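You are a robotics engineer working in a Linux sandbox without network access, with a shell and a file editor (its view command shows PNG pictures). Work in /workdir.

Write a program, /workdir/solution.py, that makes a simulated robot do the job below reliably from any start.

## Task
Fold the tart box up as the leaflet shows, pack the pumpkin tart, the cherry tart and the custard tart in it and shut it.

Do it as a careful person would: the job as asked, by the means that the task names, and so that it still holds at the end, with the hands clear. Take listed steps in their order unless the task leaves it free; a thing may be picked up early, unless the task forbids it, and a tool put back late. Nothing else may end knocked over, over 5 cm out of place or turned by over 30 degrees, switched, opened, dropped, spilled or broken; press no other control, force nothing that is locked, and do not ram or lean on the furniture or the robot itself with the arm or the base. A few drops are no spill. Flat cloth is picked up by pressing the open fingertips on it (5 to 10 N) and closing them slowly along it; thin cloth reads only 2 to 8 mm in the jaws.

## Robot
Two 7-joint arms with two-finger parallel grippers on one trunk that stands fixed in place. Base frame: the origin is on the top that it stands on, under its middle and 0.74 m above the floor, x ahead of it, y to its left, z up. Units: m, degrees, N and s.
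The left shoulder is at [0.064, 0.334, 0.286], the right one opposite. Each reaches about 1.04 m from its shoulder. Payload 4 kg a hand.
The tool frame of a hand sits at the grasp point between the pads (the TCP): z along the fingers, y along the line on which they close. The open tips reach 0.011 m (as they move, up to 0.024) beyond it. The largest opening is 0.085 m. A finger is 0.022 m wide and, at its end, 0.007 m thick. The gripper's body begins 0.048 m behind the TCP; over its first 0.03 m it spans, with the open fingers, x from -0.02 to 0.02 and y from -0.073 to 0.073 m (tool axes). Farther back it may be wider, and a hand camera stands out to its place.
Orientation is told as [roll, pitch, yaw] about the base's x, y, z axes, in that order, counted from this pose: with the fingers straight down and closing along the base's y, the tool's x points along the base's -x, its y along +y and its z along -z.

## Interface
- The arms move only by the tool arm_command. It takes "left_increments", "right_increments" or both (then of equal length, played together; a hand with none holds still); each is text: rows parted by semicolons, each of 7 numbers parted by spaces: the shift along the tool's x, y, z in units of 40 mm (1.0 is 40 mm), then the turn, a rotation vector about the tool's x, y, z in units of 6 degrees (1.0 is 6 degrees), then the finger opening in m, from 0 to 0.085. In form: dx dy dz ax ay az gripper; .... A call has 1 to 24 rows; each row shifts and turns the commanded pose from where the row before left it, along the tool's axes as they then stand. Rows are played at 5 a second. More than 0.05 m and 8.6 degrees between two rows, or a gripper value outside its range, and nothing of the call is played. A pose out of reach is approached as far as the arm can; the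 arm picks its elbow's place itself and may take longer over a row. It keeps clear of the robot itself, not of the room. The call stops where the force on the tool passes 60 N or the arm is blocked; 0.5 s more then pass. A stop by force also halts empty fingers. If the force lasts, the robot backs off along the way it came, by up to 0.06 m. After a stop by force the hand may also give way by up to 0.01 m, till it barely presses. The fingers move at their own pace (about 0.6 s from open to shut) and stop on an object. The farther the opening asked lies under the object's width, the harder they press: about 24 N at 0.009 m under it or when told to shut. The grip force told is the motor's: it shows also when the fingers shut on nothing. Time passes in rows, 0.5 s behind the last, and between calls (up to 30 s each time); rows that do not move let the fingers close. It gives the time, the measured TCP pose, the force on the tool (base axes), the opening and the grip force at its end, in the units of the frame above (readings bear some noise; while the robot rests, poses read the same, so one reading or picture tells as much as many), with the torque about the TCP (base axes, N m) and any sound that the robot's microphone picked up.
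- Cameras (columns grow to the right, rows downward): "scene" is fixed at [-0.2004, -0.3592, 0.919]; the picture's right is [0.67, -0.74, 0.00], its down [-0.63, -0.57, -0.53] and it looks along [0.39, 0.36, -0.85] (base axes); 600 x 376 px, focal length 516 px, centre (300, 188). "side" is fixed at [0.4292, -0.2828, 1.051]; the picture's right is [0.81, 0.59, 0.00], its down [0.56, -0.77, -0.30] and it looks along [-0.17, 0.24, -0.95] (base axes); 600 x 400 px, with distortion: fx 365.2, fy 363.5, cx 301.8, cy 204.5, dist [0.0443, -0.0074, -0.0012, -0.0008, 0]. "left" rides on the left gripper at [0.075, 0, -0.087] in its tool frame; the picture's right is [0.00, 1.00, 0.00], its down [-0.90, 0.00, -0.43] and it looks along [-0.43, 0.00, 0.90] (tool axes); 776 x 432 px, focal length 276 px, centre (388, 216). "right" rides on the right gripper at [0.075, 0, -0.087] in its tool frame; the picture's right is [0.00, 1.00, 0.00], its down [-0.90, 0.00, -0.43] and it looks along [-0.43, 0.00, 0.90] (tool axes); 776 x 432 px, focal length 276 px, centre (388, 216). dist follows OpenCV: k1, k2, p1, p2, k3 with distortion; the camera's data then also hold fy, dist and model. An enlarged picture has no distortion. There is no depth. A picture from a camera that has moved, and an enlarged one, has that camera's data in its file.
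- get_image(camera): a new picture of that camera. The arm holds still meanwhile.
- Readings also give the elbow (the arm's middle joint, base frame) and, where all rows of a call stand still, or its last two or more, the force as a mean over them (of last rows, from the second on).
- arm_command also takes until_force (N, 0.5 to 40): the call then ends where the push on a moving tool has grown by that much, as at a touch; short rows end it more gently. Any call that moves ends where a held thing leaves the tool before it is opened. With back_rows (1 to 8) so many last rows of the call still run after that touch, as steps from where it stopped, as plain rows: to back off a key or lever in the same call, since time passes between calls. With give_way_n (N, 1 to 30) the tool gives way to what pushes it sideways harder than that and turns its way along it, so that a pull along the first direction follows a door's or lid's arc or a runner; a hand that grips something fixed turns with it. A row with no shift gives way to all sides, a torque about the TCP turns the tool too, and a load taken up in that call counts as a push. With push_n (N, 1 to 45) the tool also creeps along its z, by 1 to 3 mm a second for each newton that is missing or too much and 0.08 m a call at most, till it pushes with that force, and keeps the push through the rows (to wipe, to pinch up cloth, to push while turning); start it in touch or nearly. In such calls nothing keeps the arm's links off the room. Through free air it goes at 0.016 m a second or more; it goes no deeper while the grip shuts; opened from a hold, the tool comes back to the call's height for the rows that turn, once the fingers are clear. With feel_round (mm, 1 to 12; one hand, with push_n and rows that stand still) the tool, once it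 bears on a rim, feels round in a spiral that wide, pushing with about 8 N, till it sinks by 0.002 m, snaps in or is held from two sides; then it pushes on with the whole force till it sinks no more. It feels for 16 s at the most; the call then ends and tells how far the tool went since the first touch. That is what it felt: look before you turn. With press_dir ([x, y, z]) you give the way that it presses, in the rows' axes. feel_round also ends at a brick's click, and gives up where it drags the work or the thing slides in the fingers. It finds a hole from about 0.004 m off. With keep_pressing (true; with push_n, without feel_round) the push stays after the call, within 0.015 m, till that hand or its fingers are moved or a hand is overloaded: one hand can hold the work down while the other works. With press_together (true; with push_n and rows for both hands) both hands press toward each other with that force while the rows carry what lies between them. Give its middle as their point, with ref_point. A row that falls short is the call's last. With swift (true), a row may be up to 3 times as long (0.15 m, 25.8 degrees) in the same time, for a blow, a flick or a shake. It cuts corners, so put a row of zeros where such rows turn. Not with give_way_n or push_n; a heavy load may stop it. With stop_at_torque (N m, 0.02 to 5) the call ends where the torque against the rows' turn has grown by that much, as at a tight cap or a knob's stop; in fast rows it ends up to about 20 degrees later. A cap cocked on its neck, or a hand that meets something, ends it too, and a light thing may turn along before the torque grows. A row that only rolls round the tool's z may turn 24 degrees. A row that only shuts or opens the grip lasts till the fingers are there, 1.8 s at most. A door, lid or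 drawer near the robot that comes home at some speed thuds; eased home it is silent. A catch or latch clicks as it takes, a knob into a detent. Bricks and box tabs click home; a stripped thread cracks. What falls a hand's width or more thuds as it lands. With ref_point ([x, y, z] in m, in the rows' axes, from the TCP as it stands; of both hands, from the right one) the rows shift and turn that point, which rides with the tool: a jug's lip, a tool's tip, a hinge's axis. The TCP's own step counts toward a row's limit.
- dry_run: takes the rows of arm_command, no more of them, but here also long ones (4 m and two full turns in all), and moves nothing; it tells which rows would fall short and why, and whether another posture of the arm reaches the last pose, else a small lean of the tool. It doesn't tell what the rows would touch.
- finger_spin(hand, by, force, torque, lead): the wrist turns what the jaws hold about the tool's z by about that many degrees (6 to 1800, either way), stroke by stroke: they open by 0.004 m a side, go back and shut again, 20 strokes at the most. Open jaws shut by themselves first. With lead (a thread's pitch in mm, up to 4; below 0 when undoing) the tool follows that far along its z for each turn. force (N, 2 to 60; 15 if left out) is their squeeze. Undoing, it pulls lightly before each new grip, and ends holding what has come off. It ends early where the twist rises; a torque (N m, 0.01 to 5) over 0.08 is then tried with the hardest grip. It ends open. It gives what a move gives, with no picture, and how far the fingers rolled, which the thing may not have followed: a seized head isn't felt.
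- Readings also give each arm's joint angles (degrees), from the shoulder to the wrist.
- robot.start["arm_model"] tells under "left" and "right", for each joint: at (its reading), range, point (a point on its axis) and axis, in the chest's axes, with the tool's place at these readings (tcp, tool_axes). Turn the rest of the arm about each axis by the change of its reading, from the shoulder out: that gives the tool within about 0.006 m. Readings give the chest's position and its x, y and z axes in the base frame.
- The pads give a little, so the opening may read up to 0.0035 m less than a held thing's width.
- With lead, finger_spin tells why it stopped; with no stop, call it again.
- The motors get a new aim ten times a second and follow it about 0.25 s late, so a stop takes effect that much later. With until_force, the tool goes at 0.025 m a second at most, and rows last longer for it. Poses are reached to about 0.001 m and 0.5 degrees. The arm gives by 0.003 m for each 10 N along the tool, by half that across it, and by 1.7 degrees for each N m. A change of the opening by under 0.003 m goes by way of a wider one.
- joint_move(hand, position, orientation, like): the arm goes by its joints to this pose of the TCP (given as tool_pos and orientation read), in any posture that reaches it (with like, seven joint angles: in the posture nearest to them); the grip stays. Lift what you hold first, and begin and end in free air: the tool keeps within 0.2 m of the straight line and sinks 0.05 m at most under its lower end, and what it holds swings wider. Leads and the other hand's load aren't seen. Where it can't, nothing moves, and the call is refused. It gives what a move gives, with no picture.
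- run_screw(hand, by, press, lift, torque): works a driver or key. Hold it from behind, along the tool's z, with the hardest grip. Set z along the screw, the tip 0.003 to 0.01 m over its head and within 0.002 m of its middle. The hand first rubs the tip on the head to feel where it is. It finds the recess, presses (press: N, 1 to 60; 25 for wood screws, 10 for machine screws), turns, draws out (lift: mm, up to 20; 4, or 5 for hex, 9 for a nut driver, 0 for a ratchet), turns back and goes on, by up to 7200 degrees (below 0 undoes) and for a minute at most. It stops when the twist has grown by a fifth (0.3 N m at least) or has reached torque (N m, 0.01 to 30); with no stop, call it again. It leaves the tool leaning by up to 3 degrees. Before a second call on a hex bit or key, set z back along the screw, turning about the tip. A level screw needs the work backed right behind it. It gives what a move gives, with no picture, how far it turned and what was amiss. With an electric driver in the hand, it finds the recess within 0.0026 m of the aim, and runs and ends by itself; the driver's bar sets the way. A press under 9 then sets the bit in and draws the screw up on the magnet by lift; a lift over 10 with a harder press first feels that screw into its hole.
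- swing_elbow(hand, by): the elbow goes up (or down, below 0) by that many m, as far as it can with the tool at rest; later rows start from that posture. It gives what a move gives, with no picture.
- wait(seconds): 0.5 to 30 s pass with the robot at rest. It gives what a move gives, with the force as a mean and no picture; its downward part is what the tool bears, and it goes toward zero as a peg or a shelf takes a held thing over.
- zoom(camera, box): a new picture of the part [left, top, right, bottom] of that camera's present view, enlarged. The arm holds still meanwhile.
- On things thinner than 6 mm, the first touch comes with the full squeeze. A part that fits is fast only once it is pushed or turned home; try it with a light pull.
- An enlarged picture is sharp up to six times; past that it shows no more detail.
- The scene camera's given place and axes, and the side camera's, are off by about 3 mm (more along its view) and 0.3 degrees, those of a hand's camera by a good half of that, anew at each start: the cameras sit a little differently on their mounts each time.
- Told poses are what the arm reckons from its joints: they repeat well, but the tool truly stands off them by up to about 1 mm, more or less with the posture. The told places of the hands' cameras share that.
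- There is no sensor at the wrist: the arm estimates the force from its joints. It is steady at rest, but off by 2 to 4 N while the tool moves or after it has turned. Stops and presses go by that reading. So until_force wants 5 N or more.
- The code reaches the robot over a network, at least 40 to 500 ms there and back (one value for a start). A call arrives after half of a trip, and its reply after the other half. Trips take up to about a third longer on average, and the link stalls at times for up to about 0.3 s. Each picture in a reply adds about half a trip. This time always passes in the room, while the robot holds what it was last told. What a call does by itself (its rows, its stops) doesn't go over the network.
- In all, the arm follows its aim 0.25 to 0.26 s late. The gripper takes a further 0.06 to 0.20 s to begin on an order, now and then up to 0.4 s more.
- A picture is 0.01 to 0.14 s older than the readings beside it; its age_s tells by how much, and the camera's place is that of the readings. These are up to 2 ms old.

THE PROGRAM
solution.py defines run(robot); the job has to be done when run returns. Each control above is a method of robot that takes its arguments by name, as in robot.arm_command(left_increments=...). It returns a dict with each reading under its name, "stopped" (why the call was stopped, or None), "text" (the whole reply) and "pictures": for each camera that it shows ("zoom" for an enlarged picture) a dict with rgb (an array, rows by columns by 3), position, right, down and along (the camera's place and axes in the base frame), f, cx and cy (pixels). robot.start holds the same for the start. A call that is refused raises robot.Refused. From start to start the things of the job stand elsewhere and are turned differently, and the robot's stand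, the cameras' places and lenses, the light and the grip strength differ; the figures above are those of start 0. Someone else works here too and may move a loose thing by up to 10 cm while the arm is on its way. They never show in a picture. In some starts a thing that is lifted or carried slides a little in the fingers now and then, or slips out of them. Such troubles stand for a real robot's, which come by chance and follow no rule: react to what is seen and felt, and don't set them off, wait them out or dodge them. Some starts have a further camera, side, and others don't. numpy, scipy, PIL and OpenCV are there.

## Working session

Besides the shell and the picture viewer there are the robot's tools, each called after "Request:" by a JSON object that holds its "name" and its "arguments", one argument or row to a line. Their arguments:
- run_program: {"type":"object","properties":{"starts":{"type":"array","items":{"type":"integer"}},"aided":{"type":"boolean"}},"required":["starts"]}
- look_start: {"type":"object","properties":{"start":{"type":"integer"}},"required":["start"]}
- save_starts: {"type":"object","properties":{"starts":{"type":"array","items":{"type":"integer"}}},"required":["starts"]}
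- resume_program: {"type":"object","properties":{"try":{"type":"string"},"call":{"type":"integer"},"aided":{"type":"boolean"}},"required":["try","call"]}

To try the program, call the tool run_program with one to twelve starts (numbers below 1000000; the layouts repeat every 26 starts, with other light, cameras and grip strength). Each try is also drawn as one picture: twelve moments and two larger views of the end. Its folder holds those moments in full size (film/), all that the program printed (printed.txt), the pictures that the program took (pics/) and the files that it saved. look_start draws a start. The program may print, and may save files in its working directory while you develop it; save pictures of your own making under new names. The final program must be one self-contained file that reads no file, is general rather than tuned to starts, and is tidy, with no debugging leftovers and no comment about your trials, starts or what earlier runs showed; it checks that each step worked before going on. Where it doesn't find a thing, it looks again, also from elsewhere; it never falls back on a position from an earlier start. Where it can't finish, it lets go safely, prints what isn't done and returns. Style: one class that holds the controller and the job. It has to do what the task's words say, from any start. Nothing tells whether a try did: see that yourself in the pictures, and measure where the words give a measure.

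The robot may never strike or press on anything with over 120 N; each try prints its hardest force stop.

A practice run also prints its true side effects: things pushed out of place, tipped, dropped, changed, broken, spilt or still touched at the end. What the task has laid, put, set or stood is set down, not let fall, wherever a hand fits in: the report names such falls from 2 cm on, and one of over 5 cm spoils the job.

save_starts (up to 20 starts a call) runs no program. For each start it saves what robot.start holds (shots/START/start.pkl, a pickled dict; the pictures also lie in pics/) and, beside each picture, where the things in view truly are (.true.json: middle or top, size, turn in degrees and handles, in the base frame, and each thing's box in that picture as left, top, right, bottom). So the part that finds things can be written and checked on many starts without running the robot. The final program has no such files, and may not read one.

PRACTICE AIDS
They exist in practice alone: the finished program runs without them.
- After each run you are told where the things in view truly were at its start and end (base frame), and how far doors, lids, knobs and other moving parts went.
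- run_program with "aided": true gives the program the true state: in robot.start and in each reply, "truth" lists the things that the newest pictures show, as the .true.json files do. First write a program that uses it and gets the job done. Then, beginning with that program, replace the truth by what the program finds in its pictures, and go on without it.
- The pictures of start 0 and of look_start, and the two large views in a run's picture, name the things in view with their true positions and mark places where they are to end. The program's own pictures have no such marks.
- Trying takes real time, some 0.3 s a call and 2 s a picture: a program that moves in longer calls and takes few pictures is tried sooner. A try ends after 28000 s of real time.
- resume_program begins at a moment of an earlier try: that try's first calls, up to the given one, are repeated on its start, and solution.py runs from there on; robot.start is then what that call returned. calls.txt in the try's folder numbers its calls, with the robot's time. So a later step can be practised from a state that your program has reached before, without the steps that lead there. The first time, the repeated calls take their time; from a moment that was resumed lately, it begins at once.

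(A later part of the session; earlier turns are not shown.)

```bash
cd /workdir; cat src/c_plan.py
```

```text
    # ================================================================ room to move
    # Each slack is in mm, or scaled to count alike.

    def arm_line(self, hand, place):
        """The shoulder, the elbow and the wrist, with the elbow up."""
        shoulder, wrist = self.shoulder[hand], place.point - WRIST * place.axes[..., 2]
        length = np.linalg.norm(wrist - shoulder, axis=-1, keepdims=True)
        along = np.minimum((UPPER_ARM ** 2 + length ** 2 - FOREARM ** 2) / (2 * length), UPPER_ARM)
        out = (wrist - shoulder) / length
        return shoulder, shoulder + out * along + unit(UP - out * out[..., 2:]) * np.sqrt(
            UPPER_ARM ** 2 - along ** 2), wrist

    def joint_slack(self, hand, place):
        """The slack of the arm's joints, and the twist of its last one."""
        shoulder, elbow, wrist = self.arm_line(hand, place)
        down, forearm, side = place.axes[..., 2], unit(wrist - elbow), unit(np.cross(UP, wrist - shoulder))
        length = np.linalg.norm(wrist - shoulder, axis=-1)
        bend = np.degrees(np.arctan2(dot(np.cross(forearm, down), side), dot(forearm, down)))
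        swerve = np.degrees(np.abs(np.arcsin(dot(down, side))))
        twist = np.degrees(np.arctan2(dot(forearm, place.axes[..., 1]), dot(forearm, place.axes[..., 0])))
        return np.min([length - 254, 718 - length, 3 * (bend - 4), 2 * (110 - bend), 3 * (2.5 * bend - swerve),
                       1.5 * (168 - np.abs(twist))], 0), twist

    def room_slack(self, place):
        middles, radii = hand_balls(place)
        return (on_map(self.room, middles, 2) - radii).min(-1) - 2

    def hand_slack(self, hand, place):
        return np.minimum(self.joint_slack(hand, place)[0], self.room_slack(place))

    def link_gaps(self, hand, place, other):
        """The gaps between the two arms' links; the last is that between the hands, taken as rods."""
        links = []
        for side, where in ((hand, place), (OTHER[hand], other)):
            joints = [*self.arm_line(side, where), where.point - 100 * where.axes[..., 2]]
            links.append(list(zip(joints, joints[1:])))
        return np.array(np.broadcast_arrays(*(segment_gap(*a, *b) for a, b in itertools.product(*links)))) - 105

    def arms_apart(self, hand, place, other):
        return self.link_gaps(hand, place, other)[:-1].min(0)

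    def robot_apart(self, hand, place, other):
        return np.minimum(self.arms_apart(hand, place, other), hands_apart(place, other))

    def chart_rests(self):
        """Finds where each hand can wait, high up near its shoulder, and maps the room that this leaves the other."""
        for hand, side in zip(HANDS, (1, -1)):
            places = [tips_at(*(self.shoulder[hand] + radius * heading(side * angle))[:2], height, side * (angle + 115))
                      for height in (240, 320) for radius, angle in (
                          (270, -20), (250, 5), (220, -45), (220, 35), (170, -20), (170, 10), (170, 70))]
            self.rests[hand] = [place for place in places if self.hand_slack(hand, place) > 5]
            work = Place(MAP_POINTS[::4, ::4] + 90 * UP, FINGERS_DOWN, 0)
            gaps = np.array([self.link_gaps(OTHER[hand], work, rest).min(0) for rest in self.rests[hand]])
            self.elbow_room[OTHER[hand]] = np.minimum.accumulate(gaps[..., ::side], 2)[..., ::side].max(0)

    def alone_slack(self, hand, place):
        """The slack that a working hand has from the other one at rest."""
        return on_map(self.elbow_room[hand], place.point - 0.7 * WRIST * place.axes[..., 2], 4)

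    def off_card(self, place, card):
        """The slack between a hand and the standing parts of the box."""
        middles, radii = hand_balls(place)
        return (card.query(in_box(middles, self.pose))[0] - radii).min(-1) - 8

    def card_slack(self, folds, poses):
        """The slack of the card in the room, and of its footing on the table."""
        feet = [(x, y, 0) for x in (-60, 60) for y in (-55, 55 if folds['back'] > 20 else 110)]
        return np.minimum(1.5 * (on_map(self.room, placed(card_points(folds, 30), poses), 2).min(-1) - 5),
                          on_map(self.table, placed(feet, poses)).min(-1))

    # ================================================================ travelling

    def crossing(self, hand, start, goal, height, bulge):
        """A path up to a height, across it in a bow, and down."""
        ends = np.array([(*place.point[:2], max(place.point[2], height)) for place in (start, goal)])
        arm = bearing(self.arm_line(hand, stacked([start, goal]))[2] - self.shoulder[hand])
        twist = wrap(bearing(stacked([start, goal]).axes[..., 0]) - arm)
        spin = wrap(arm[1] - arm[0]) + twist[1] - twist[0]
        tilt = Rotation.from_matrix(start.axes.T @ yawed(-spin) @ goal.axes).as_rotvec()
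        count = max(np.hypot(np.linalg.norm(ends[1] - ends[0]), 3 * bulge) / 34,
                    np.hypot(spin, np.degrees(np.linalg.norm(tilt))) / 8.3)
        share = np.linspace(0, 1, int(count) + 2)
        across = ends[0] + np.outer(share, ends[1] - ends[0]) + np.outer(
            bulge * np.sin(np.pi * share), heading(bearing(ends[1] - ends[0]) + 90))
        up, down = (np.linspace(place.point, end, int(np.ceil((end - place.point)[2] / 34)), endpoint=False)
                    for place, end in zip((start, goal), ends))
        share = np.r_[np.zeros(len(up)), share, np.ones(len(down))]
        axes = yawed(share * spin) @ start.axes @ Rotation.from_rotvec(np.outer(share, tilt)).as_matrix()
        return Place(np.vstack([up, across, down[::-1]]), axes, max(start.grip, goal.grip))

    def leg(self, hand, start, goal, other=None):
        """The best path of one hand past the room, the card and the other hand, and its cost."""
        best, card = (np.inf, None), card_above(self.folds, 50)
        for height, bulge in itertools.product((0, 130, 170, 210, 260, 370), (0, 50, -50, 120, -120)):
            path = self.crossing(hand, start, goal, height, bulge)
            rows = np.arange(len(path.point))
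            if len(rows) + 0.5 >= best[0]:
                continue
            slack = np.minimum(self.hand_slack(hand, path), self.off_card(path, card))
            if other is not None:
                slack = np.minimum(slack, self.robot_apart(hand, path, other))
            # A tight start or goal excuses the rows next to it.
            excuse = np.maximum(8 - slack[0] - 1.5 * rows, min(8 - slack[-1], 16) - 1.5 * rows[::-1])
            least = (slack + excuse.clip(0)).min()
            cost = len(rows) + 50 * np.exp(-least / 5) if least > LEAST_SLACK else np.inf
            if cost < best[0]:
                best = (cost, [Place(point, axes, goal.grip) for point, axes in zip(path.point, path.axes)])
        return best

    def travel(self, goals):
        """Brings both hands to base-frame places: together if they can, else in turn, if need be by way of a rest."""
        paths = {hand: self.leg(hand, self.aim[hand], goals[hand])[1] for hand in HANDS}
        if all(paths.values()):
            rows = max(map(len, paths.values()))
            paths = {hand: path + path[-1:] * (rows - len(path)) for hand, path in paths.items()}
            gaps = self.robot_apart('left', stacked(paths['left']), stacked(paths['right']))
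            if gaps.min() > min(15, gaps[0] - 1, gaps[-1] - 1):
                self.move(paths, 45)
                return self.resync(*HANDS)
        orders = [[(hand, goals[hand]), (OTHER[hand], goals[OTHER[hand]])] for hand in HANDS]
        orders += [[(order[1][0], rest)] + order for order in orders for rest in self.rests[order[1][0]]]
        best = (np.inf, [])
        for order in orders:
            places, total, legs = dict(self.aim), 0, []
            for hand, goal in order:
                if total < best[0]:
                    cost, path = self.leg(hand, places[hand], goal, places[OTHER[hand]])
                    places[hand], total, legs = goal, total + cost, legs + [{hand: path}]
            best = min(best, (total, legs), key=lambda option: option[0])
        if not best[1]:
            raise Trouble('the hands found no clear path')
        for leg in best[1]:
            self.move(leg, 45)
        return self.resync(*HANDS)

    def travel_alone(self, hand, places):
        """Brings one hand to the first of its base-frame places, and the other out of the way of them all."""
        idle = OTHER[hand]
        rests = [self.aim[idle]] * int(fingertips(self.aim[idle])[2] > 230) + self.rests[idle]
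        gaps = [min(self.robot_apart(hand, stacked(places), rest).min(), 40) for rest in rests]
        if max(gaps) < 3 * LEAST_SLACK:
            raise Trouble('the idle hand found no place out of the way')
        self.travel({hand: places[0], idle: rests[np.argmax(gaps)]})

    # ================================================================ where the box has to lie

    def keys_slack(self, hand, keys, poses, most, least=LEAST_SLACK, alone=False):
        """For each box pose, the slack of a hand at its key places, which it must reach without unwinding.

        The slack is at most `most`, and is not worked out further once it is down to `least`.
        """
        slack, twist = np.minimum(np.full(len(poses), AMPLE_SLACK), most), np.full(len(poses), np.nan)
        for key in keys:
            live = np.flatnonzero(slack > least)
            place = in_base(key, poses[live])
            joints, turned = self.joint_slack(hand, place)
            slack[live] = np.minimum(slack[live], np.where(np.abs(turned - twist[live]) > 180, -np.inf, joints))
            twist[live] = turned
            if fingertips(key)[2] < 8:
                slack[live] = np.minimum(slack[live], on_map(self.table, place.point))
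            if alone:
                slack[live] = np.minimum(slack[live], self.alone_slack(hand, place))
        for key in keys:
            live = np.flatnonzero(slack > least)
            slack[live] = np.minimum(slack[live], self.room_slack(in_base(key, poses[live])))
        return slack

    def best_ways(self, step, folds, poses):
        """For each box pose, the best slack for a step and what gives it: the numbers of hand, way and help."""
        best, choice = np.full(len(poses), LEAST_SLACK), np.zeros((len(poses), 3), int)
        card = np.minimum(self.card_slack(folds, poses), self.card_slack({**folds, **step.folds}, poses))
        if step.tart in self.tarts:
            gaps = (placed(card_points(folds, 30), poses) - self.tarts[step.tart])[..., :2]
            card = np.minimum(card, np.linalg.norm(gaps, axis=-1).min(-1) - 75)
        walls = card_above(folds, 12)
        for w, way in enumerate(step.ways):
            caps = [self.help_slack(way.keys, keys, walls if step.force else None) for keys in way.helps]
            for h, hand in enumerate(HANDS):
                own = self.keys_slack(hand, way.keys, poses, np.minimum(card, way.hands[hand]), best, not way.helps)
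                for k, keys in enumerate(way.helps or [None]):
                    live = np.flatnonzero(np.minimum(own, caps[k] if keys else np.inf) > best)
                    slack = own[live]
                    if keys and live.size:
                        slack = self.keys_slack(OTHER[hand], keys, poses[live], np.minimum(slack, caps[k]), best[live])
                        live, slack = live[slack > best[live]], slack[slack > best[live]]
                        for pair in itertools.zip_longest(way.keys, keys, fillvalue=keys[-1]) if live.size else ():
                            slack = np.minimum(slack, self.arms_apart(hand, *(in_base(key, poses[live]) for key in pair)))
                    choice[live[slack > best[live]]] = h, w, k
                    best[live] = np.maximum(best[live], slack)
        return best, choice

    @staticmethod
    def help_slack(work, keys, walls):
        """The slack of the helping hand from the working one; if it holds the card down, from the walls too."""
        slack = 2 * min(hands_apart(stacked(work), key).min() for key in keys) + 6
        if walls is None:
            return slack
        middles, radii = hand_balls(stacked(keys))
        lean = np.linalg.norm(keys[-1].axes[:2, 2])
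        return min(slack, 3 * (walls.query(middles)[0] - radii).min() + 12, AMPLE_SLACK - 25 * lean)

    @staticmethod
    def holds_to_move(folds):
        """Box-frame places by which the box can be moved: pressed on while it is flat, else pinched by a wall."""
        if folds['lid'] > 55:
            return []
        pinches = [tips_at(84 * s, -25, 12, facing, grip=30)
                   for s in (1, -1) if folds['side', s] > 60 for facing in (90, -90)]
        if folds['inner'] > 60:
            pinches += [tips_at(45 * s, -73, 12, facing, grip=30) for s in (1, -1) for facing in (0, 180)]
        return pinches or [tips_at(x, y, CARD, facing) for facing in (45, 135, 225, 315)
                           for x, y in ((0, 0), (55, 0), (-55, 0), (0, -50), (0, 50), (0, 160), (0, 230))]

    def plan_moves(self, steps):
        """Chooses for each step a pose for the box, so that it has room and is moved little.

        Gives the plan's cost and, for each step, the pose before it and the moves that lead on from there: the hand,
        its hold and the box's poses on the way.
        """
        xs, ys = (np.arange(low + (at - low) % 18, high, 18) for at, low, high in zip(self.pose, (0, -420), (540, 420)))
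        yaws = self.pose[2] + np.arange(36) * 10.0
        poses = np.stack(np.meshgrid(xs, ys, yaws, indexing='ij'), -1)
        stages = list(itertools.accumulate([self.folds] + [step.folds for step in steps], lambda a, b: {**a, **b}))
        tightest = min(0, self.card_slack(self.folds, self.pose) - 1)
        usable = np.max([self.card_slack(folds, poses.reshape(-1, 3)) for folds in (stages[0], stages[-1])], 0)
        usable = usable.reshape(poses.shape[:3]) > tightest
        poses, count = poses[usable], usable.sum()
        number = np.pad(np.where(usable, np.cumsum(usable).reshape(usable.shape) - 1, -1), ((1,), (1,), (0,)),
                        constant_values=-1)
        pairs = []
        for offset in list(itertools.product((-1, 0, 1), repeat=3))[:13]:
            twin = np.roll(number, offset, (0, 1, 2))
            pairs.append(np.column_stack([number.ravel(), twin.ravel()])[((number >= 0) & (twin >= 0)).ravel()])
        one, two = np.vstack(pairs).T
        stride = np.linalg.norm(wrap(poses[one] - poses[two]) * (1, 1, 1.5), axis=1) / 400
        value, plans, known = np.zeros(count), [], {}
        for step, folds in reversed(list(zip(steps, stages))):
            slack = self.best_ways(step, folds, poses)[0]
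            value += np.where(slack > LEAST_SLACK, 8 * np.exp(-slack / 7), 1000 if step is not steps[0] else 1e6)
            # Layer 0 of the graph is the box at rest, each other layer the box in one hold; the last node is the goal.
            holds = list(itertools.product(HANDS, self.holds_to_move(folds)))
            card, nodes = self.card_slack(folds, poses), np.arange(count)
            edges = [(np.full(count, (len(holds) + 1) * count), nodes, value + 1)]
            for layer, (hand, hold) in enumerate(holds, 1):
                key = hand, hold.point.tobytes(), hold.axes.tobytes()
                if key not in known:
                    known[key] = self.keys_slack(hand, [hold], poses, AMPLE_SLACK, alone=True)
                fits = (known[key] > 3) & (card > (tightest if step is steps[0] else 0))
                toll = 1 + 6 * np.exp(-np.minimum(known[key], card).clip(-20) / 7)
                go = fits[one] & fits[two] & ((poses[one, 2] == poses[two, 2]) | (hold.grip > 0))
                for a, b, cost in ((nodes[fits], nodes[fits] + layer * count, 0.7 + 0.3 * toll[fits]),
                                   (one[go] + layer * count, two[go] + layer * count,
                                    stride[go] * (toll[one[go]] + toll[two[go]]) / 2)):
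                    edges += [(a, b, cost), (b, a, cost)]
            a, b, cost = map(np.concatenate, zip(*edges))
            goal = (len(holds) + 1) * count
            value, onward = csgraph.dijkstra(sparse.csr_matrix((cost, (a, b)), (goal + 1,) * 2), indices=goal,
                                             return_predecessors=True)
            value = value[:count] - 1
            plans.insert(0, (holds, onward, goal))
        node, plan = np.argmin(np.linalg.norm(poses - self.pose, axis=1)), {}
        total = value[node]
        for step, (holds, onward, goal) in zip(steps, plans):
            route = [node]
            while onward[route[-1]] != goal:
                route.append(onward[route[-1]])
            plan[step.name] = poses[node], [(*holds[layer - 1], poses[np.array(list(part)) % count])
                                            for layer, part in itertools.groupby(route, lambda n: n // count) if layer]
            node = route[-1]
        return total, plan
```

```bash
cd /workdir; cat src/d_see.py
```

```text
    # ================================================================ pictures

    def snap(self, hand):
        """A picture from a hand's camera, with the robot's own parts masked."""
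        return self.to_view(hand, self.call('get_image', camera=hand)['pictures'][hand])

    def to_view(self, hand, picture):
        colour = cv2.cvtColor(np.asarray(picture['rgb'], np.float32) / 255, cv2.COLOR_RGB2Lab)
        view = View(hand, colour, None, np.array(picture['position']) * 1000,
                    np.array([picture['right'], picture['down'], picture['along']], float),
                    float(picture['f']), np.array([picture['cx'], picture['cy']]) - 0.5)
        return view._replace(clear=self.not_robot(view))

    def not_robot(self, view):
        """The mask of the pixels that show no part of the robot."""
        rows, columns = view.colour.shape[:2]
        v, u = np.mgrid[1.5:rows:4, 1.5:columns:4]
        rays = unit(np.dstack([u - view.centre[0], v - view.centre[1], np.full_like(u, view.focal)]) @ view.axes)
        hidden = np.zeros(u.shape, bool)
        rods = [(np.array(a, float), np.array(b, float), radius) for a, b, radius in MAST]
        for hand in HANDS:
            place, shoulder = self.measured(hand), self.shoulder[hand]
            elbow, wrist = self.reading(hand, 'elbow') * 1000, place.point - place.axes[:, 2] * WRIST
            rods += [(shoulder * (1, 1, 0), shoulder, 50), (shoulder, elbow, 52), (elbow, wrist, 48)]
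            blocks = hand_blocks(place.grip)
            if hand == view.hand:
                blocks = blocks[:-2]
            else:
                rods.append((wrist, place.point - place.axes[:, 2] * 140, 50))
            start, slope = (view.origin - place.point) @ place.axes, 1 / (rays @ place.axes + 1e-9)
            for low, high in blocks:
                one, two = (low - start) * slope, (high - start) * slope
                hidden |= np.maximum(np.minimum(one, two).max(-1), 0) < np.maximum(one, two).min(-1)
        for a, b, radius in rods:
            hidden |= segment_gap(view.origin, view.origin + rays * 1500, a, b) < radius
        hidden = cv2.dilate(hidden.astype(np.uint8), np.ones((3, 3), np.uint8))
        return 1 - cv2.resize(hidden, (columns, rows), interpolation=cv2.INTER_NEAREST)

    def camera(self, view):
        """The camera's place and axes, corrected by what is known of its mounting error."""
        error = self.mount_error[6 * HANDS.index(view.hand):][:6]
        axes = Rotation.from_rotvec(np.radians(error[3:])).as_matrix() @ view.axes
        return view.origin - error[:3] @ axes, axes

    def project(self, view, points):
        origin, axes = self.camera(view)
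        seen = (points - origin) @ axes.T
        return view.centre + view.focal * seen[..., :2] / np.maximum(seen[..., 2:], 1.0)

    @staticmethod
    def sample(image, pixels):
        """The image's values at sub-pixel places; zero outside it."""
        flat = np.clip(pixels, -9, 9999).reshape(len(pixels), -1, 2).astype(np.float32)
        values = cv2.remap(image, flat, None, cv2.INTER_LINEAR)
        return values.reshape(pixels.shape[:-1] + image.shape[2:])

    def from_above(self, view, image, height, corner=MAP_CORNER, cell=MAP_CELL, shape=MAP_SHAPE):
        """An image of this view laid onto the level plane at this height, and where it is valid."""
        origin, axes = self.camera(view)
        lens = np.array([[view.focal, 0, view.centre[0]], [0, view.focal, view.centre[1]], [0, 0, 1]])
        plane = np.column_stack([[0, cell, 0], [cell, 0, 0], np.array([*corner, height]) - origin])
        warp = lens @ axes @ plane
        laid, valid = (cv2.warpPerspective(one, warp, shape[::-1], flags=cv2.INTER_LINEAR | cv2.WARP_INVERSE_MAP)
                       for one in (image, view.clear))
        in_front = np.add.outer(warp[2, 1] * np.arange(shape[0]), warp[2, 0] * np.arange(shape[1])) + warp[2, 2] > 30
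        return laid, cv2.erode(valid * in_front, np.ones((3, 3), np.uint8)).astype(np.float32)

    # ================================================================ seeing the box

    def edges_in(self, view, pose, folds):
        """The card's edge samples that this view shows."""
        frames = list(panel_frames(folds).values())
        spin, shift = (np.array([frame[i] for frame in frames]) for i in (0, 1))
        origin, axes = self.camera(view)
        eyes = np.einsum('pji,pj->pi', spin, in_box(origin, pose) - shift)
        inner_face = eyes[EDGE_PANEL, 2] > CARD / 2
        bend = np.array([folds[name] for name in CREASES] + [0.0])[EDGE_CREASE]
        corner = CARD / 2 * np.tan(np.radians(np.clip(bend, 0, 100)) / 2) * np.where(inner_face, -1, 0.7)
        flat = EDGE_POINT + EDGE_NORMAL * corner[:, None] + np.outer(inner_face, UP * CARD)
        sight = unit(eyes[EDGE_PANEL] - flat)
        cut_face = (EDGE_CREASE < 0) & ((sight * EDGE_NORMAL).sum(1) > 0.05)
        shown = cut_face | (((EDGE_CREASE < 0) | (bend > 40)) & (np.abs(sight[:, 2]) > 0.15))
        spins = spin[EDGE_PANEL]
        points = np.einsum('nij,nj->ni', spins, flat) + shift[EDGE_PANEL]
        normals = np.einsum('nij,nj->ni', spins, EDGE_NORMAL)
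        for index, (_, corners) in enumerate(PANELS.values()):
            target = (points - np.where(cut_face, 0.0, 2.5)[:, None] * normals - shift[index]) @ spin[index]
            share = (CARD / 2 - eyes[index, 2]) / (target[:, 2] - eyes[index, 2] + 1e-9)
            crossing = eyes[index] + (target - eyes[index]) * share[:, None]
            shown &= (EDGE_PANEL == index) | (share < 0) | (share > 1) | (outside_by(corners, crossing) > 1.0)
        through = spins[:, :, 2] * np.where(inner_face, -CARD, CARD)[:, None] * cut_face[:, None]
        pixel, along, out, back = (self.project(view, placed(points + step, pose))
                                   for step in (0, np.cross(normals, spins[:, :, 2]), normals + through, through))
        across = unit((along - pixel)[:, ::-1] * (1, -1))
        across *= np.sign((across * (out - pixel)).sum(1, keepdims=True))
        for offset in (-4, 4):
            shown &= self.sample(view.clear, pixel + offset * across) > 0
        points = placed(points, pose)
        scale = view.focal / np.maximum((points - origin) @ axes[2], 1.0)
        band = ((back - pixel) * across).sum(1)
        return Edges(np.flatnonzero(shown), *(one[shown] for one in (points, pixel, across, scale, band)))

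    def edge_strength(self, view, edges, reach):
        """Pixel offsets across each edge, and how much the picture looks like that edge at each."""
        count = int(np.ceil(2 * np.clip(reach * np.median(edges.scale), 1.0, 40)))
        width = np.clip(np.round(2 * edges.band), 3, 24).astype(int)[:, None]
        steps = (np.arange(-count - 4, count + width.max() + 4) + 0.5) / 2
        tangent = edges.across[:, ::-1] * (1, -1) * edges.scale[:, None]
        line = edges.pixel[:, None] + steps[None, :, None] * edges.across[:, None]
        profile = sum(self.sample(view.colour, line + slide * tangent[:, None]) for slide in (-2, -1, 0, 1, 2)) / 5
        total = np.pad(np.cumsum(profile, 1), ((0, 0), (1, 0), (0, 0)))
        rows, at = np.arange(len(width))[:, None], np.arange(2 * count + 1)[None] + 4
        inside, band, beyond = ((total[rows, end] - total[rows, start]) / (end - start)[..., None]
                                for start, end in ((at - 3, at), (at, at + width), (at + width, at + width + 3)))
        paleness = np.array([1.0, -1.0, 0.0])
        dark_band = (inside - band) @ paleness + 0.5 * np.clip((beyond - band) @ paleness, 0, None)
        step = np.linalg.norm((inside - band) * (0.7, 1.4, 1.4), axis=-1)
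        contrast = np.where(edges.band[:, None] > 0.8, np.clip(dark_band, 0, None), step)
        strength = contrast / (contrast + 12) * (0.25 + 0.75 * self.cardness(view.hand, inside))
        return np.arange(-count, count + 1) / 2, strength

    def cardness(self, hand, colour):
        """How much a colour is the card's, whatever the brightness."""
        tint = colour[..., 1:] / (colour[..., :1] + 16)
        return np.exp(-(((tint - self.card_tint[hand]) / (0.09, 0.13)) ** 2).sum(-1))

    def match_edges(self, view, edges, reach):
        """For each edge the pixel offset at which it is seen, and the strength there."""
        offsets, strength = self.edge_strength(view, edges, reach)
        span = np.maximum(reach * edges.scale, 1.5)[:, None]
        best = np.argmax((strength * np.exp(-0.5 * (offsets / span) ** 2))[:, 1:-1], 1) + 1
        left, peak, right = (strength[np.arange(len(best)), best + i] for i in (-1, 0, 1))
        nudge = np.clip((right - left) / np.maximum(2 * (2 * peak - left - right), 1e-4), -1, 1)
        return offsets[best] + nudge / 2, peak

    def fit_box(self, views, pose, folds, slack, reaches, learn=False):
        """Fits the box pose, its folds (within `slack`) and the cameras' mounting errors to the views.

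        Returns the pose, the folds, the share of edges that agree, and the pose's uncertainty in mm.
        """
        creases, mounts = slice(3, 3 + len(CREASES)), slice(3 + len(CREASES), 15 + len(CREASES))
        size = mounts.stop + 3 * len(views)
        known_error, pose = self.mount_error.copy(), np.array(pose, float)
        start = np.r_[pose, [folds[name] for name in CREASES], known_error, np.zeros(3 * len(views))]
        spread = np.r_[30, 30, 10, [slack[name] for name in CREASES], np.full(12, np.inf), [0.5] * 3 * len(views)]
        prior = np.diag(1 / spread ** 2)
        prior[mounts, mounts] = self.mount_information
        state = start.copy()
        for reach in reaches:
            information, pull, agree, count = prior.copy(), prior @ (start - state), 0.0, 0
            frames = panel_frames(folds)
            pivots = placed([frames[n][0] @ CREASE_LINES[n][0] + frames[n][1] for n in CREASES], pose)
            hinges = np.array([frames[n][0] @ CREASE_LINES[n][1] for n in CREASES]) @ turn(UP, pose[2]).T
            for number, view in enumerate(views):
                own = slice(mounts.stop + 3 * number, mounts.stop + 3 * number + 3)
                view = view._replace(origin=view.origin - state[own])
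                edges = self.edges_in(view, pose, folds)
                if len(edges.index) < 10:
                    continue
                offset, strength = self.match_edges(view, edges, reach)
                origin, axes = self.camera(view)
                seen = (edges.point - origin) @ axes.T
                # The edge's shift in mm for a shift of its point, in the camera's and in the base's axes.
                lens = np.column_stack([edges.across, -(edges.across * seen[:, :2]).sum(1) / seen[:, 2]])
                base = lens @ axes
                slope = np.zeros((len(offset), size))
                slope[:, :2], slope[:, own] = base[:, :2], base
                slope[:, 2] = np.radians(np.cross(edges.point - pose * (1, 1, 0), base)[:, 2])
                slope[:, creases] = CARRIES[EDGE_PANEL[edges.index]] * np.radians(
                    (np.cross(hinges, edges.point[:, None] - pivots) * base[:, None]).sum(-1))
                first = mounts.start + 6 * HANDS.index(view.hand)
                slope[:, first:first + 6] = np.hstack([lens, np.radians(np.cross(seen, lens))])
                miss = offset / edges.scale
                noise = 0.6 + 0.7 / edges.scale
                weight = (np.clip(strength / 0.35, 0, 1) ** 2 * np.where(EDGE_CREASE[edges.index] < 0, 1.0, 0.25)
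                          / (1 + (miss / (0.3 * reach + 0.3 / edges.scale)) ** 2) ** 2 / noise ** 2 / 2)
                information += slope.T @ (slope * weight[:, None])
                pull += slope.T @ (weight * miss)
                cut = EDGE_CREASE[edges.index] < 0
                agree += (cut & (strength > 0.15) & (np.abs(miss) < 0.6 + 0.6 / edges.scale)).sum()
                count += cut.sum()
            state += np.linalg.solve(information, pull)
            pose, folds = state[:3].copy(), dict(zip(CREASES, state[creases]))
            self.mount_error = state[mounts].copy()
        covariance = np.linalg.inv(information)
        agreement = agree / max(count, 60)
        if learn and agreement > 0.55:
            self.mount_information = np.linalg.inv(covariance[mounts, mounts])
        else:
            self.mount_error = known_error
        doubt = np.sqrt(covariance[0, 0] + covariance[1, 1] + covariance[2, 2] * np.radians(120) ** 2)
        return pose, folds, agreement, doubt

    def scan_folds(self, views, pose, folds, ranges):
        """The folds with the named creases set to those of their angles at which the edges show best."""
        moving = CARRIES[:, [CREASES.index(name) for name in ranges]].any(1)
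        best = (-1.0, folds)
        for angles in itertools.product(*ranges.values()):
            trial, total, count = {**folds, **dict(zip(ranges, angles))}, 0.0, 0
            for view in views:
                edges = self.edges_in(view, pose, trial)
                keep = moving[EDGE_PANEL[edges.index]] & (EDGE_CREASE[edges.index] < 0)
                if keep.any():
                    total += self.edge_strength(view, Edges(*(one[keep] for one in edges)), 1.6)[1].max(1).sum()
                    count += keep.sum()
            best = max(best, (total / (count + 8), trial), key=lambda pair: pair[0])
        return best[1], best[0]

    def search_box(self, views, folds, centre, half, yaws):
        """The likeliest poses of the box, folded like this, within `half` of `centre`."""
        cut = EDGE_CREASE < 0
        frames = list(panel_frames(folds).values())
        spin, shift = (np.array([frame[i] for frame in frames])[EDGE_PANEL[cut]] for i in (0, 1))
        points = np.einsum('nij,nj->ni', spin, EDGE_POINT[cut] + UP * CARD / 2) + shift
        tangents = np.einsum('nij,nj->ni', spin, np.cross(EDGE_NORMAL[cut], UP))
        level = np.abs(tangents[:, 2]) < 0.3
        return self.sweep(views, points[level], bearing(tangents[level]) + 90, centre, half, yaws)

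    def sweep(self, views, points, normals, centre, half, yaws):
        """The poses at which a shape's level edges (points, bearings of their normals) show best."""
        cell, bins = 2.0, 8
        margin = np.linalg.norm(points[:, :2], axis=1).max() + 10
        levels, level_of = np.unique(np.round((points[:, 2] - 2) / 8) * 8 + 2, return_inverse=True)
        corner = np.asarray(centre, float) - half - margin
        shape = tuple(2 * np.ceil((np.asarray(half) + margin) / cell).astype(int))
        maps = []
        for level in levels:
            total, seen = np.zeros((bins, shape[0] // 2, shape[1] // 2), np.float32), 0.6
            for view in views:
                laid, valid = self.from_above(view, view.colour, level, corner, cell, shape)
                laid = cv2.GaussianBlur(laid, (0, 0), 0.8) * np.float32([0.7, 1.4, 1.4])
                dx, dy = np.gradient(laid, axis=(0, 1))
                xx, xy, yy = ((p * q).sum(-1) for p, q in ((dx, dx), (dx, dy), (dy, dy)))
                for k, angle in enumerate(np.arange(bins) * 2 * np.pi / bins):
                    aligned = ((xx - yy) * np.cos(angle) + 2 * xy * np.sin(angle)) / (xx + yy + 6) * valid
                    total[k] += cv2.dilate(aligned.astype(np.float32), np.ones((3, 3), np.uint8))[::2, ::2]
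                seen = seen + valid[::2, ::2]
            maps.append(total / seen)
        rows, columns = (np.asarray(half) / cell).astype(int)
        scores = np.zeros((len(yaws), rows, columns), np.float32)
        for score, yaw in zip(scores, yaws):
            cells = np.round((placed(points, (margin, margin, yaw))[:, :2]) / (2 * cell)).astype(int)
            kinds = np.round((normals + yaw) * bins / 180).astype(int) % bins
            for (row, column), kind, level in zip(cells, kinds, level_of):
                score += maps[level][kind, row:row + rows, column:column + columns]
        peaks = np.argwhere(scores == ndimage.maximum_filter(scores, 7))
        peaks = peaks[np.argsort(-scores[tuple(peaks.T)])[:4]]
        return [np.array([*(corner + margin + 2 * cell * peak[1:]), yaws[peak[0]]]) for peak in peaks]

    def learn_tint(self, views, pose):
        """Takes the card's tint for each camera from the flat blank."""
        spots = placed([(x, y, CARD) for x in range(-70, 71, 20) for y in range(-150, 280, 20)], pose)
        for hand in HANDS:
            colours = np.vstack([self.sample(view.colour, pixels)[self.sample(view.clear, pixels) > 0]
                                 for view in views if view.hand == hand for pixels in [self.project(view, spots)]])
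            if len(colours) > 30:
                self.card_tint[hand] = np.median(colours[:, 1:] / (colours[:, :1] + 16), 0)

    # ================================================================ seeing the room and the tarts

    def agreement_at(self, views, height, corner=MAP_CORNER, cell=MAP_CELL, shape=MAP_SHAPE):
        """How well the views' textures agree on a level plane: high where a surface truly lies there."""
        textures, seen = [], 0
        for view in views:
            laid, valid = self.from_above(view, np.log(cv2.GaussianBlur(view.colour[..., 0], (0, 0), 0.9) + 10),
                                          height, corner, cell, shape)
            valid = cv2.erode(valid, np.ones((5, 5), np.uint8))
            fine = laid - cv2.GaussianBlur(laid, (0, 0), 2.5)
            textures.append(valid * fine / np.sqrt(cv2.blur(fine * fine, (7, 7)) + 0.005 ** 2))
            seen = seen + valid
        pairs = sum(textures) ** 2 - sum(one * one for one in textures)
        return cv2.blur(pairs, (9, 9)) / (cv2.blur(seen * (seen - 1), (9, 9)) + 0.8)


    def board_points(self):
        return [] if self.board is None else placed(BOARD_POINTS, self.board)

    def chart_table(self, views):
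        """Maps the table top and the open air beyond its edges; all else counts as standing in the way."""
        corner, cell = np.array([-1200.0, -1600.0]), 8.0
        floor = cv2.GaussianBlur(self.agreement_at(views, -TABLE_HEIGHT, corner, cell, (400, 400)), (0, 0), 4)
        air = np.zeros(MAP_SHAPE, bool)
        for view in views:
            below = view.origin + (MAP_POINTS - view.origin) * (1 + TABLE_HEIGHT / view.origin[2])
            air |= self.from_above(view, view.clear, 0)[1] * self.sample(
                floor, (below[..., :2] - corner)[..., ::-1] / cell) > 0.15
        table = cv2.GaussianBlur(self.agreement_at(views, 0), (0, 0), 2) > 0.22
        known = [*placed(card_points(self.folds, filled=True), self.pose), *self.board_points()]
        table |= near_points(known, 30) | near_points([(0, 0, 0), *self.shoulder.values()], 115)
        free = signed_distance(signed_distance(table | air, MAP_CELL) > -14, MAP_CELL) > 14
        gaps, _ = ndimage.label(~free)
        free |= np.bincount(gaps.ravel())[gaps] * MAP_CELL ** 2 < 6000
        self.free = signed_distance(free, MAP_CELL) > 10
        beyond = signed_distance(signed_distance(air & ~table, MAP_CELL) > 15, MAP_CELL) > -15
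        self.table = signed_distance(free & ~beyond, MAP_CELL) - 25

    def chart_room(self):
        """Maps how far each point over the table lies from everything that is in the way."""
        cell = 2 * MAP_CELL
        points = MAP_POINTS[::2, ::2, None] + np.outer(np.arange(0, 400, cell), UP)
        x, y, z = np.moveaxis(points, -1, 0)
        overhead = (z > 290) & (x > 0) & (x + np.abs(y) < 620) & (np.abs(y) < 370)
        low = near_points(self.board_points(), 8) | near_points(self.tarts.values(), TART_RADIUS)
        free = (self.free[::2, ::2, None] | overhead) & ~(low[::2, ::2, None] & (z <= 30))
        near = (x < 140) & (z >= 12)
        for a, b, radius in [*MAST, *((shoulder * (1, 1, 0), shoulder, 48) for shoulder in self.shoulder.values())]:
            free[near] &= segment_gap(points[near], points[near], np.array(a), np.array(b)) > radius
        self.room = signed_distance(free, cell)
        self.chart_rests()

    def spot_tarts(self, view, centre, half, height):
        """The tarts that a view shows near a point, taken to have their tops at this height: name, place, score."""
        cell, corner = 1.5, np.asarray(centre[:2]) - half - 36
        shape = tuple(np.broadcast_to(2 * (np.asarray(half) + 36) / cell, 2).astype(int))
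        laid, valid = self.from_above(view, view.colour, height, corner, cell, shape)
        tint = cv2.GaussianBlur(laid[..., 1:] / (laid[..., :1] + 16), (0, 0), 1.0)
        marks = np.dstack([tint[..., 0], tint[..., 1] - 2 * tint[..., 0]])
        rays = heading(np.arange(0, 360, 22.5))[:, :2] / cell

        def ring(image, radius):
            return np.array([cv2.warpAffine(image, np.float32([[1, 0, -dy], [0, 1, -dx]]), shape[::-1])
                             for dx, dy in rays * radius])

        seen = ring(valid, 19) * ring(valid, 26) > 0.99
        contrast = np.arctan((ring(marks, 19) - ring(marks, 26)) / 0.2) * seen[..., None]
        score = np.sort(contrast, 0)[2:9].mean(0).max(-1) * (seen.sum(0) >= 13)
        spotted = []
        for peak in np.argwhere((score > 0.55) & (score == ndimage.maximum_filter(score, 21))):
            patch = tuple(slice(max(at - 6, 0), at + 7) for at in peak)
            middle = np.array([part.start for part in patch]) + ndimage.center_of_mass(
                (score[patch] - 0.7 * score[tuple(peak)]).clip(0))
            filling = self.sample(tint, np.vstack([middle + rays * radius for radius in (6, 12, 17)])[:, ::-1])
            colour = np.median(filling, 0)
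            blotchy = np.median(np.linalg.norm(filling - colour, axis=1)) / np.linalg.norm(colour)
            for name, (low, high, depth) in FILLINGS.items():
                merit = score[tuple(peak)] - blotchy / 2
                if low < bearing(colour) < high and np.linalg.norm(colour) > depth and merit > 0.55:
                    spotted.append((name, np.array([*(corner + cell * middle), height]), merit))
        return spotted
```

```bash
cd /workdir; cat src/e_look.py
```

```text
    # ================================================================ looking

    def survey(self):
        """Pictures of the whole table from high up, three from each hand."""
        rounds, views = {}, []
        for hand, side in zip(HANDS, (1, -1)):
            places = [tips_at(x, side * y, 335, side * facing, -lean * heading(side * facing)[:2])
                      for x, y, facing, lean in ((325, 160, 90, 0.08), (360, 150, 0, 0.25), (340, 160, -90, 0.25))]
            rounds[hand] = places[::-1] if self.reading(hand, 'joint angles')[6] > -25 else places
        if self.room is None:
            first, second = sorted(HANDS, key=lambda hand: self.aim[hand].point @ self.shoulder[hand])
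            try:
                self.jump(first, rounds[first][0])
            except self.robot.Refused:
                first, second = second, first
                self.jump(first, rounds[first][0])
            self.jump(second, rounds[second][0])
        else:
            self.travel({hand: rounds[hand][0] for hand in HANDS})
        for stop in range(3):
            self.move({hand: [rounds[hand][stop]] for hand in HANDS})
            views += [self.snap(hand) for hand in HANDS]
        self.resync(*HANDS)
        return views

    def view_of(self, point, avoid=()):
        """Brings a hand over a point and takes a picture; `avoid` lists camera places that were used before."""
        choices = []
        for hand, angle, radius, height, facing in itertools.product(
                HANDS, range(0, 360, 45), (40, 110, 190), (200, 320), (-50, 0, 50)):
            place = tips_at(*(point + radius * heading(angle))[:2], height, angle + facing)
            lens = place.point + place.axes @ (75, 0, -87)
            if self.hand_slack(hand, place) > 8 and all(np.linalg.norm(lens - used) > 130 for used in avoid):
                choices.append((radius + abs(height - 320) / 2 + abs(abs(facing) - 50) / 2, hand, place))
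        if not choices:
            raise Trouble('no camera can be brought there')
        _, hand, place = min(choices, key=lambda choice: choice[0])
        self.travel_alone(hand, [place])
        return self.snap(hand)

    def find_box(self, views, centre, half, yaws):
        """The best fit of the box, folded as it is, within `half` of `centre`."""
        slack = {name: 3.0 if self.folds[name] > 10 else 0.5 for name in CREASES}
        return max((self.fit_box(views, pose, self.folds, slack, (8, 5, 3, 2))
                    for pose in self.search_box(views, self.folds, centre, np.array(half), yaws)),
                   key=lambda fit: fit[2])

    def find_tarts(self, views, names, centre=(250, 0), half=(400, 720)):
        """The middles of the named tarts' tops, as far as the views show them."""
        found, merits = {}, {}
        for view in views:
            lens = self.camera(view)[0]
            for name, point, merit in self.spot_tarts(view, centre, half, BOARD_HEIGHT + TART_TOP):
                merit += unit(lens - point)[2]
                if name in names and merit > merits.get(name, 0):
                    height = self.height_under(point) + TART_TOP
                    found[name], merits[name] = lens + (point - lens) * (height - lens[2]) / (point - lens)[2], merit
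        return found

    def height_under(self, point):
        """The height of what a tart at this point stands on: the board, the card or the table."""
        if self.board is None or outside_by(BOARD_OUTLINE, in_box(point, self.board)) < 0:
            return BOARD_HEIGHT
        return CARD if outside_by(PANELS['floor'][1], in_box(point, self.pose)) < 0 else 0.0

    def chart(self, views):
        """Finds the tarts and their board in the views, and maps the room round them."""
        self.tarts = self.find_tarts(views, TARTS)
        if self.tarts:
            points, normals = along_outline(BOARD_OUTLINE, 5.0)
            self.board = self.sweep(views, points + UP * BOARD_HEIGHT, bearing(normals),
                                    np.median(list(self.tarts.values()), 0)[:2], np.array([100, 100]),
                                    np.arange(-90, 90, 3.0))[0]
        self.chart_table(views)
        self.chart_room()

    def take_stock(self):
        """Finds the flat blank and the tarts, and learns the cameras' errors and the room."""
        for _ in range(2):
            views = self.survey()
            self.pose, _, agreement, _ = self.find_box(views, (250, 0), (260, 440), np.arange(-180, 180, 2.5))
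            if agreement > 0.7:
                break
        else:
            raise Trouble('the blank was not found')
        self.learn_tint(views, self.pose)
        self.pose = self.fit_box(views, self.pose, self.folds, dict.fromkeys(CREASES, 0.3), (4, 3, 2, 2, 1.5), True)[0]
        self.chart(views)
        for turn_number in range(4):
            if len(self.tarts) == len(TARTS) and all(self.free_at(tart, 75) for tart in self.tarts.values()):
                break
            spot = np.mean(list(self.tarts.values()), 0) if self.tarts else (220, 480 * (-1) ** turn_number, 0)
            views.append(self.view_of(np.array(spot), [view.origin for view in views[6:]]))
            self.chart(views)

    def free_at(self, point, radius):
        return self.free[near_points([point], radius)].all()

    def look(self, *worked):
        """Finds the box and its folds again; gives how far the box lies from where it was thought to be."""
        views = [self.snap(hand) for hand in HANDS]
        before = self.pose
        self.pose, self.folds = self.see_box(views, worked)
        return self.distance(before, self.pose)

    @staticmethod
    def distance(one, two):
        return np.linalg.norm((one - two)[:2]) + 2.5 * abs(wrap(one[2] - two[2]))

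    def see_box(self, views, worked):
        """The box's pose and folds in these views; the creases just `worked` may stand at any angle."""
        slack = {name: 15.0 if name in worked else 4.0 if self.folds[name] > 10 else 1.0 for name in CREASES}
        fits = [self.fit_box(views, self.pose, self.folds, slack, (6, 4, 3, 2))]
        if fits[0][2] < 0.6:
            fits.append(self.find_box(views, self.pose[:2], (130, 130), self.pose[2] + np.arange(-45, 46, 2.5)))
        pose, folds, agreement, _ = max(fits, key=lambda fit: fit[2])
        for name in worked:
            folds = self.scan_folds(views, pose, folds, {name: np.arange(0, 121, 4.0)})[0]
        pose, folds, agreement, doubt = self.fit_box(views, pose, folds, {**slack, **dict.fromkeys(worked, 5.0)}, (3, 2, 1.5))
        self.dbg = f'a{fits[0][2]:.2f}>{agreement:.2f} d{doubt:.1f}'
        return pose, folds
```

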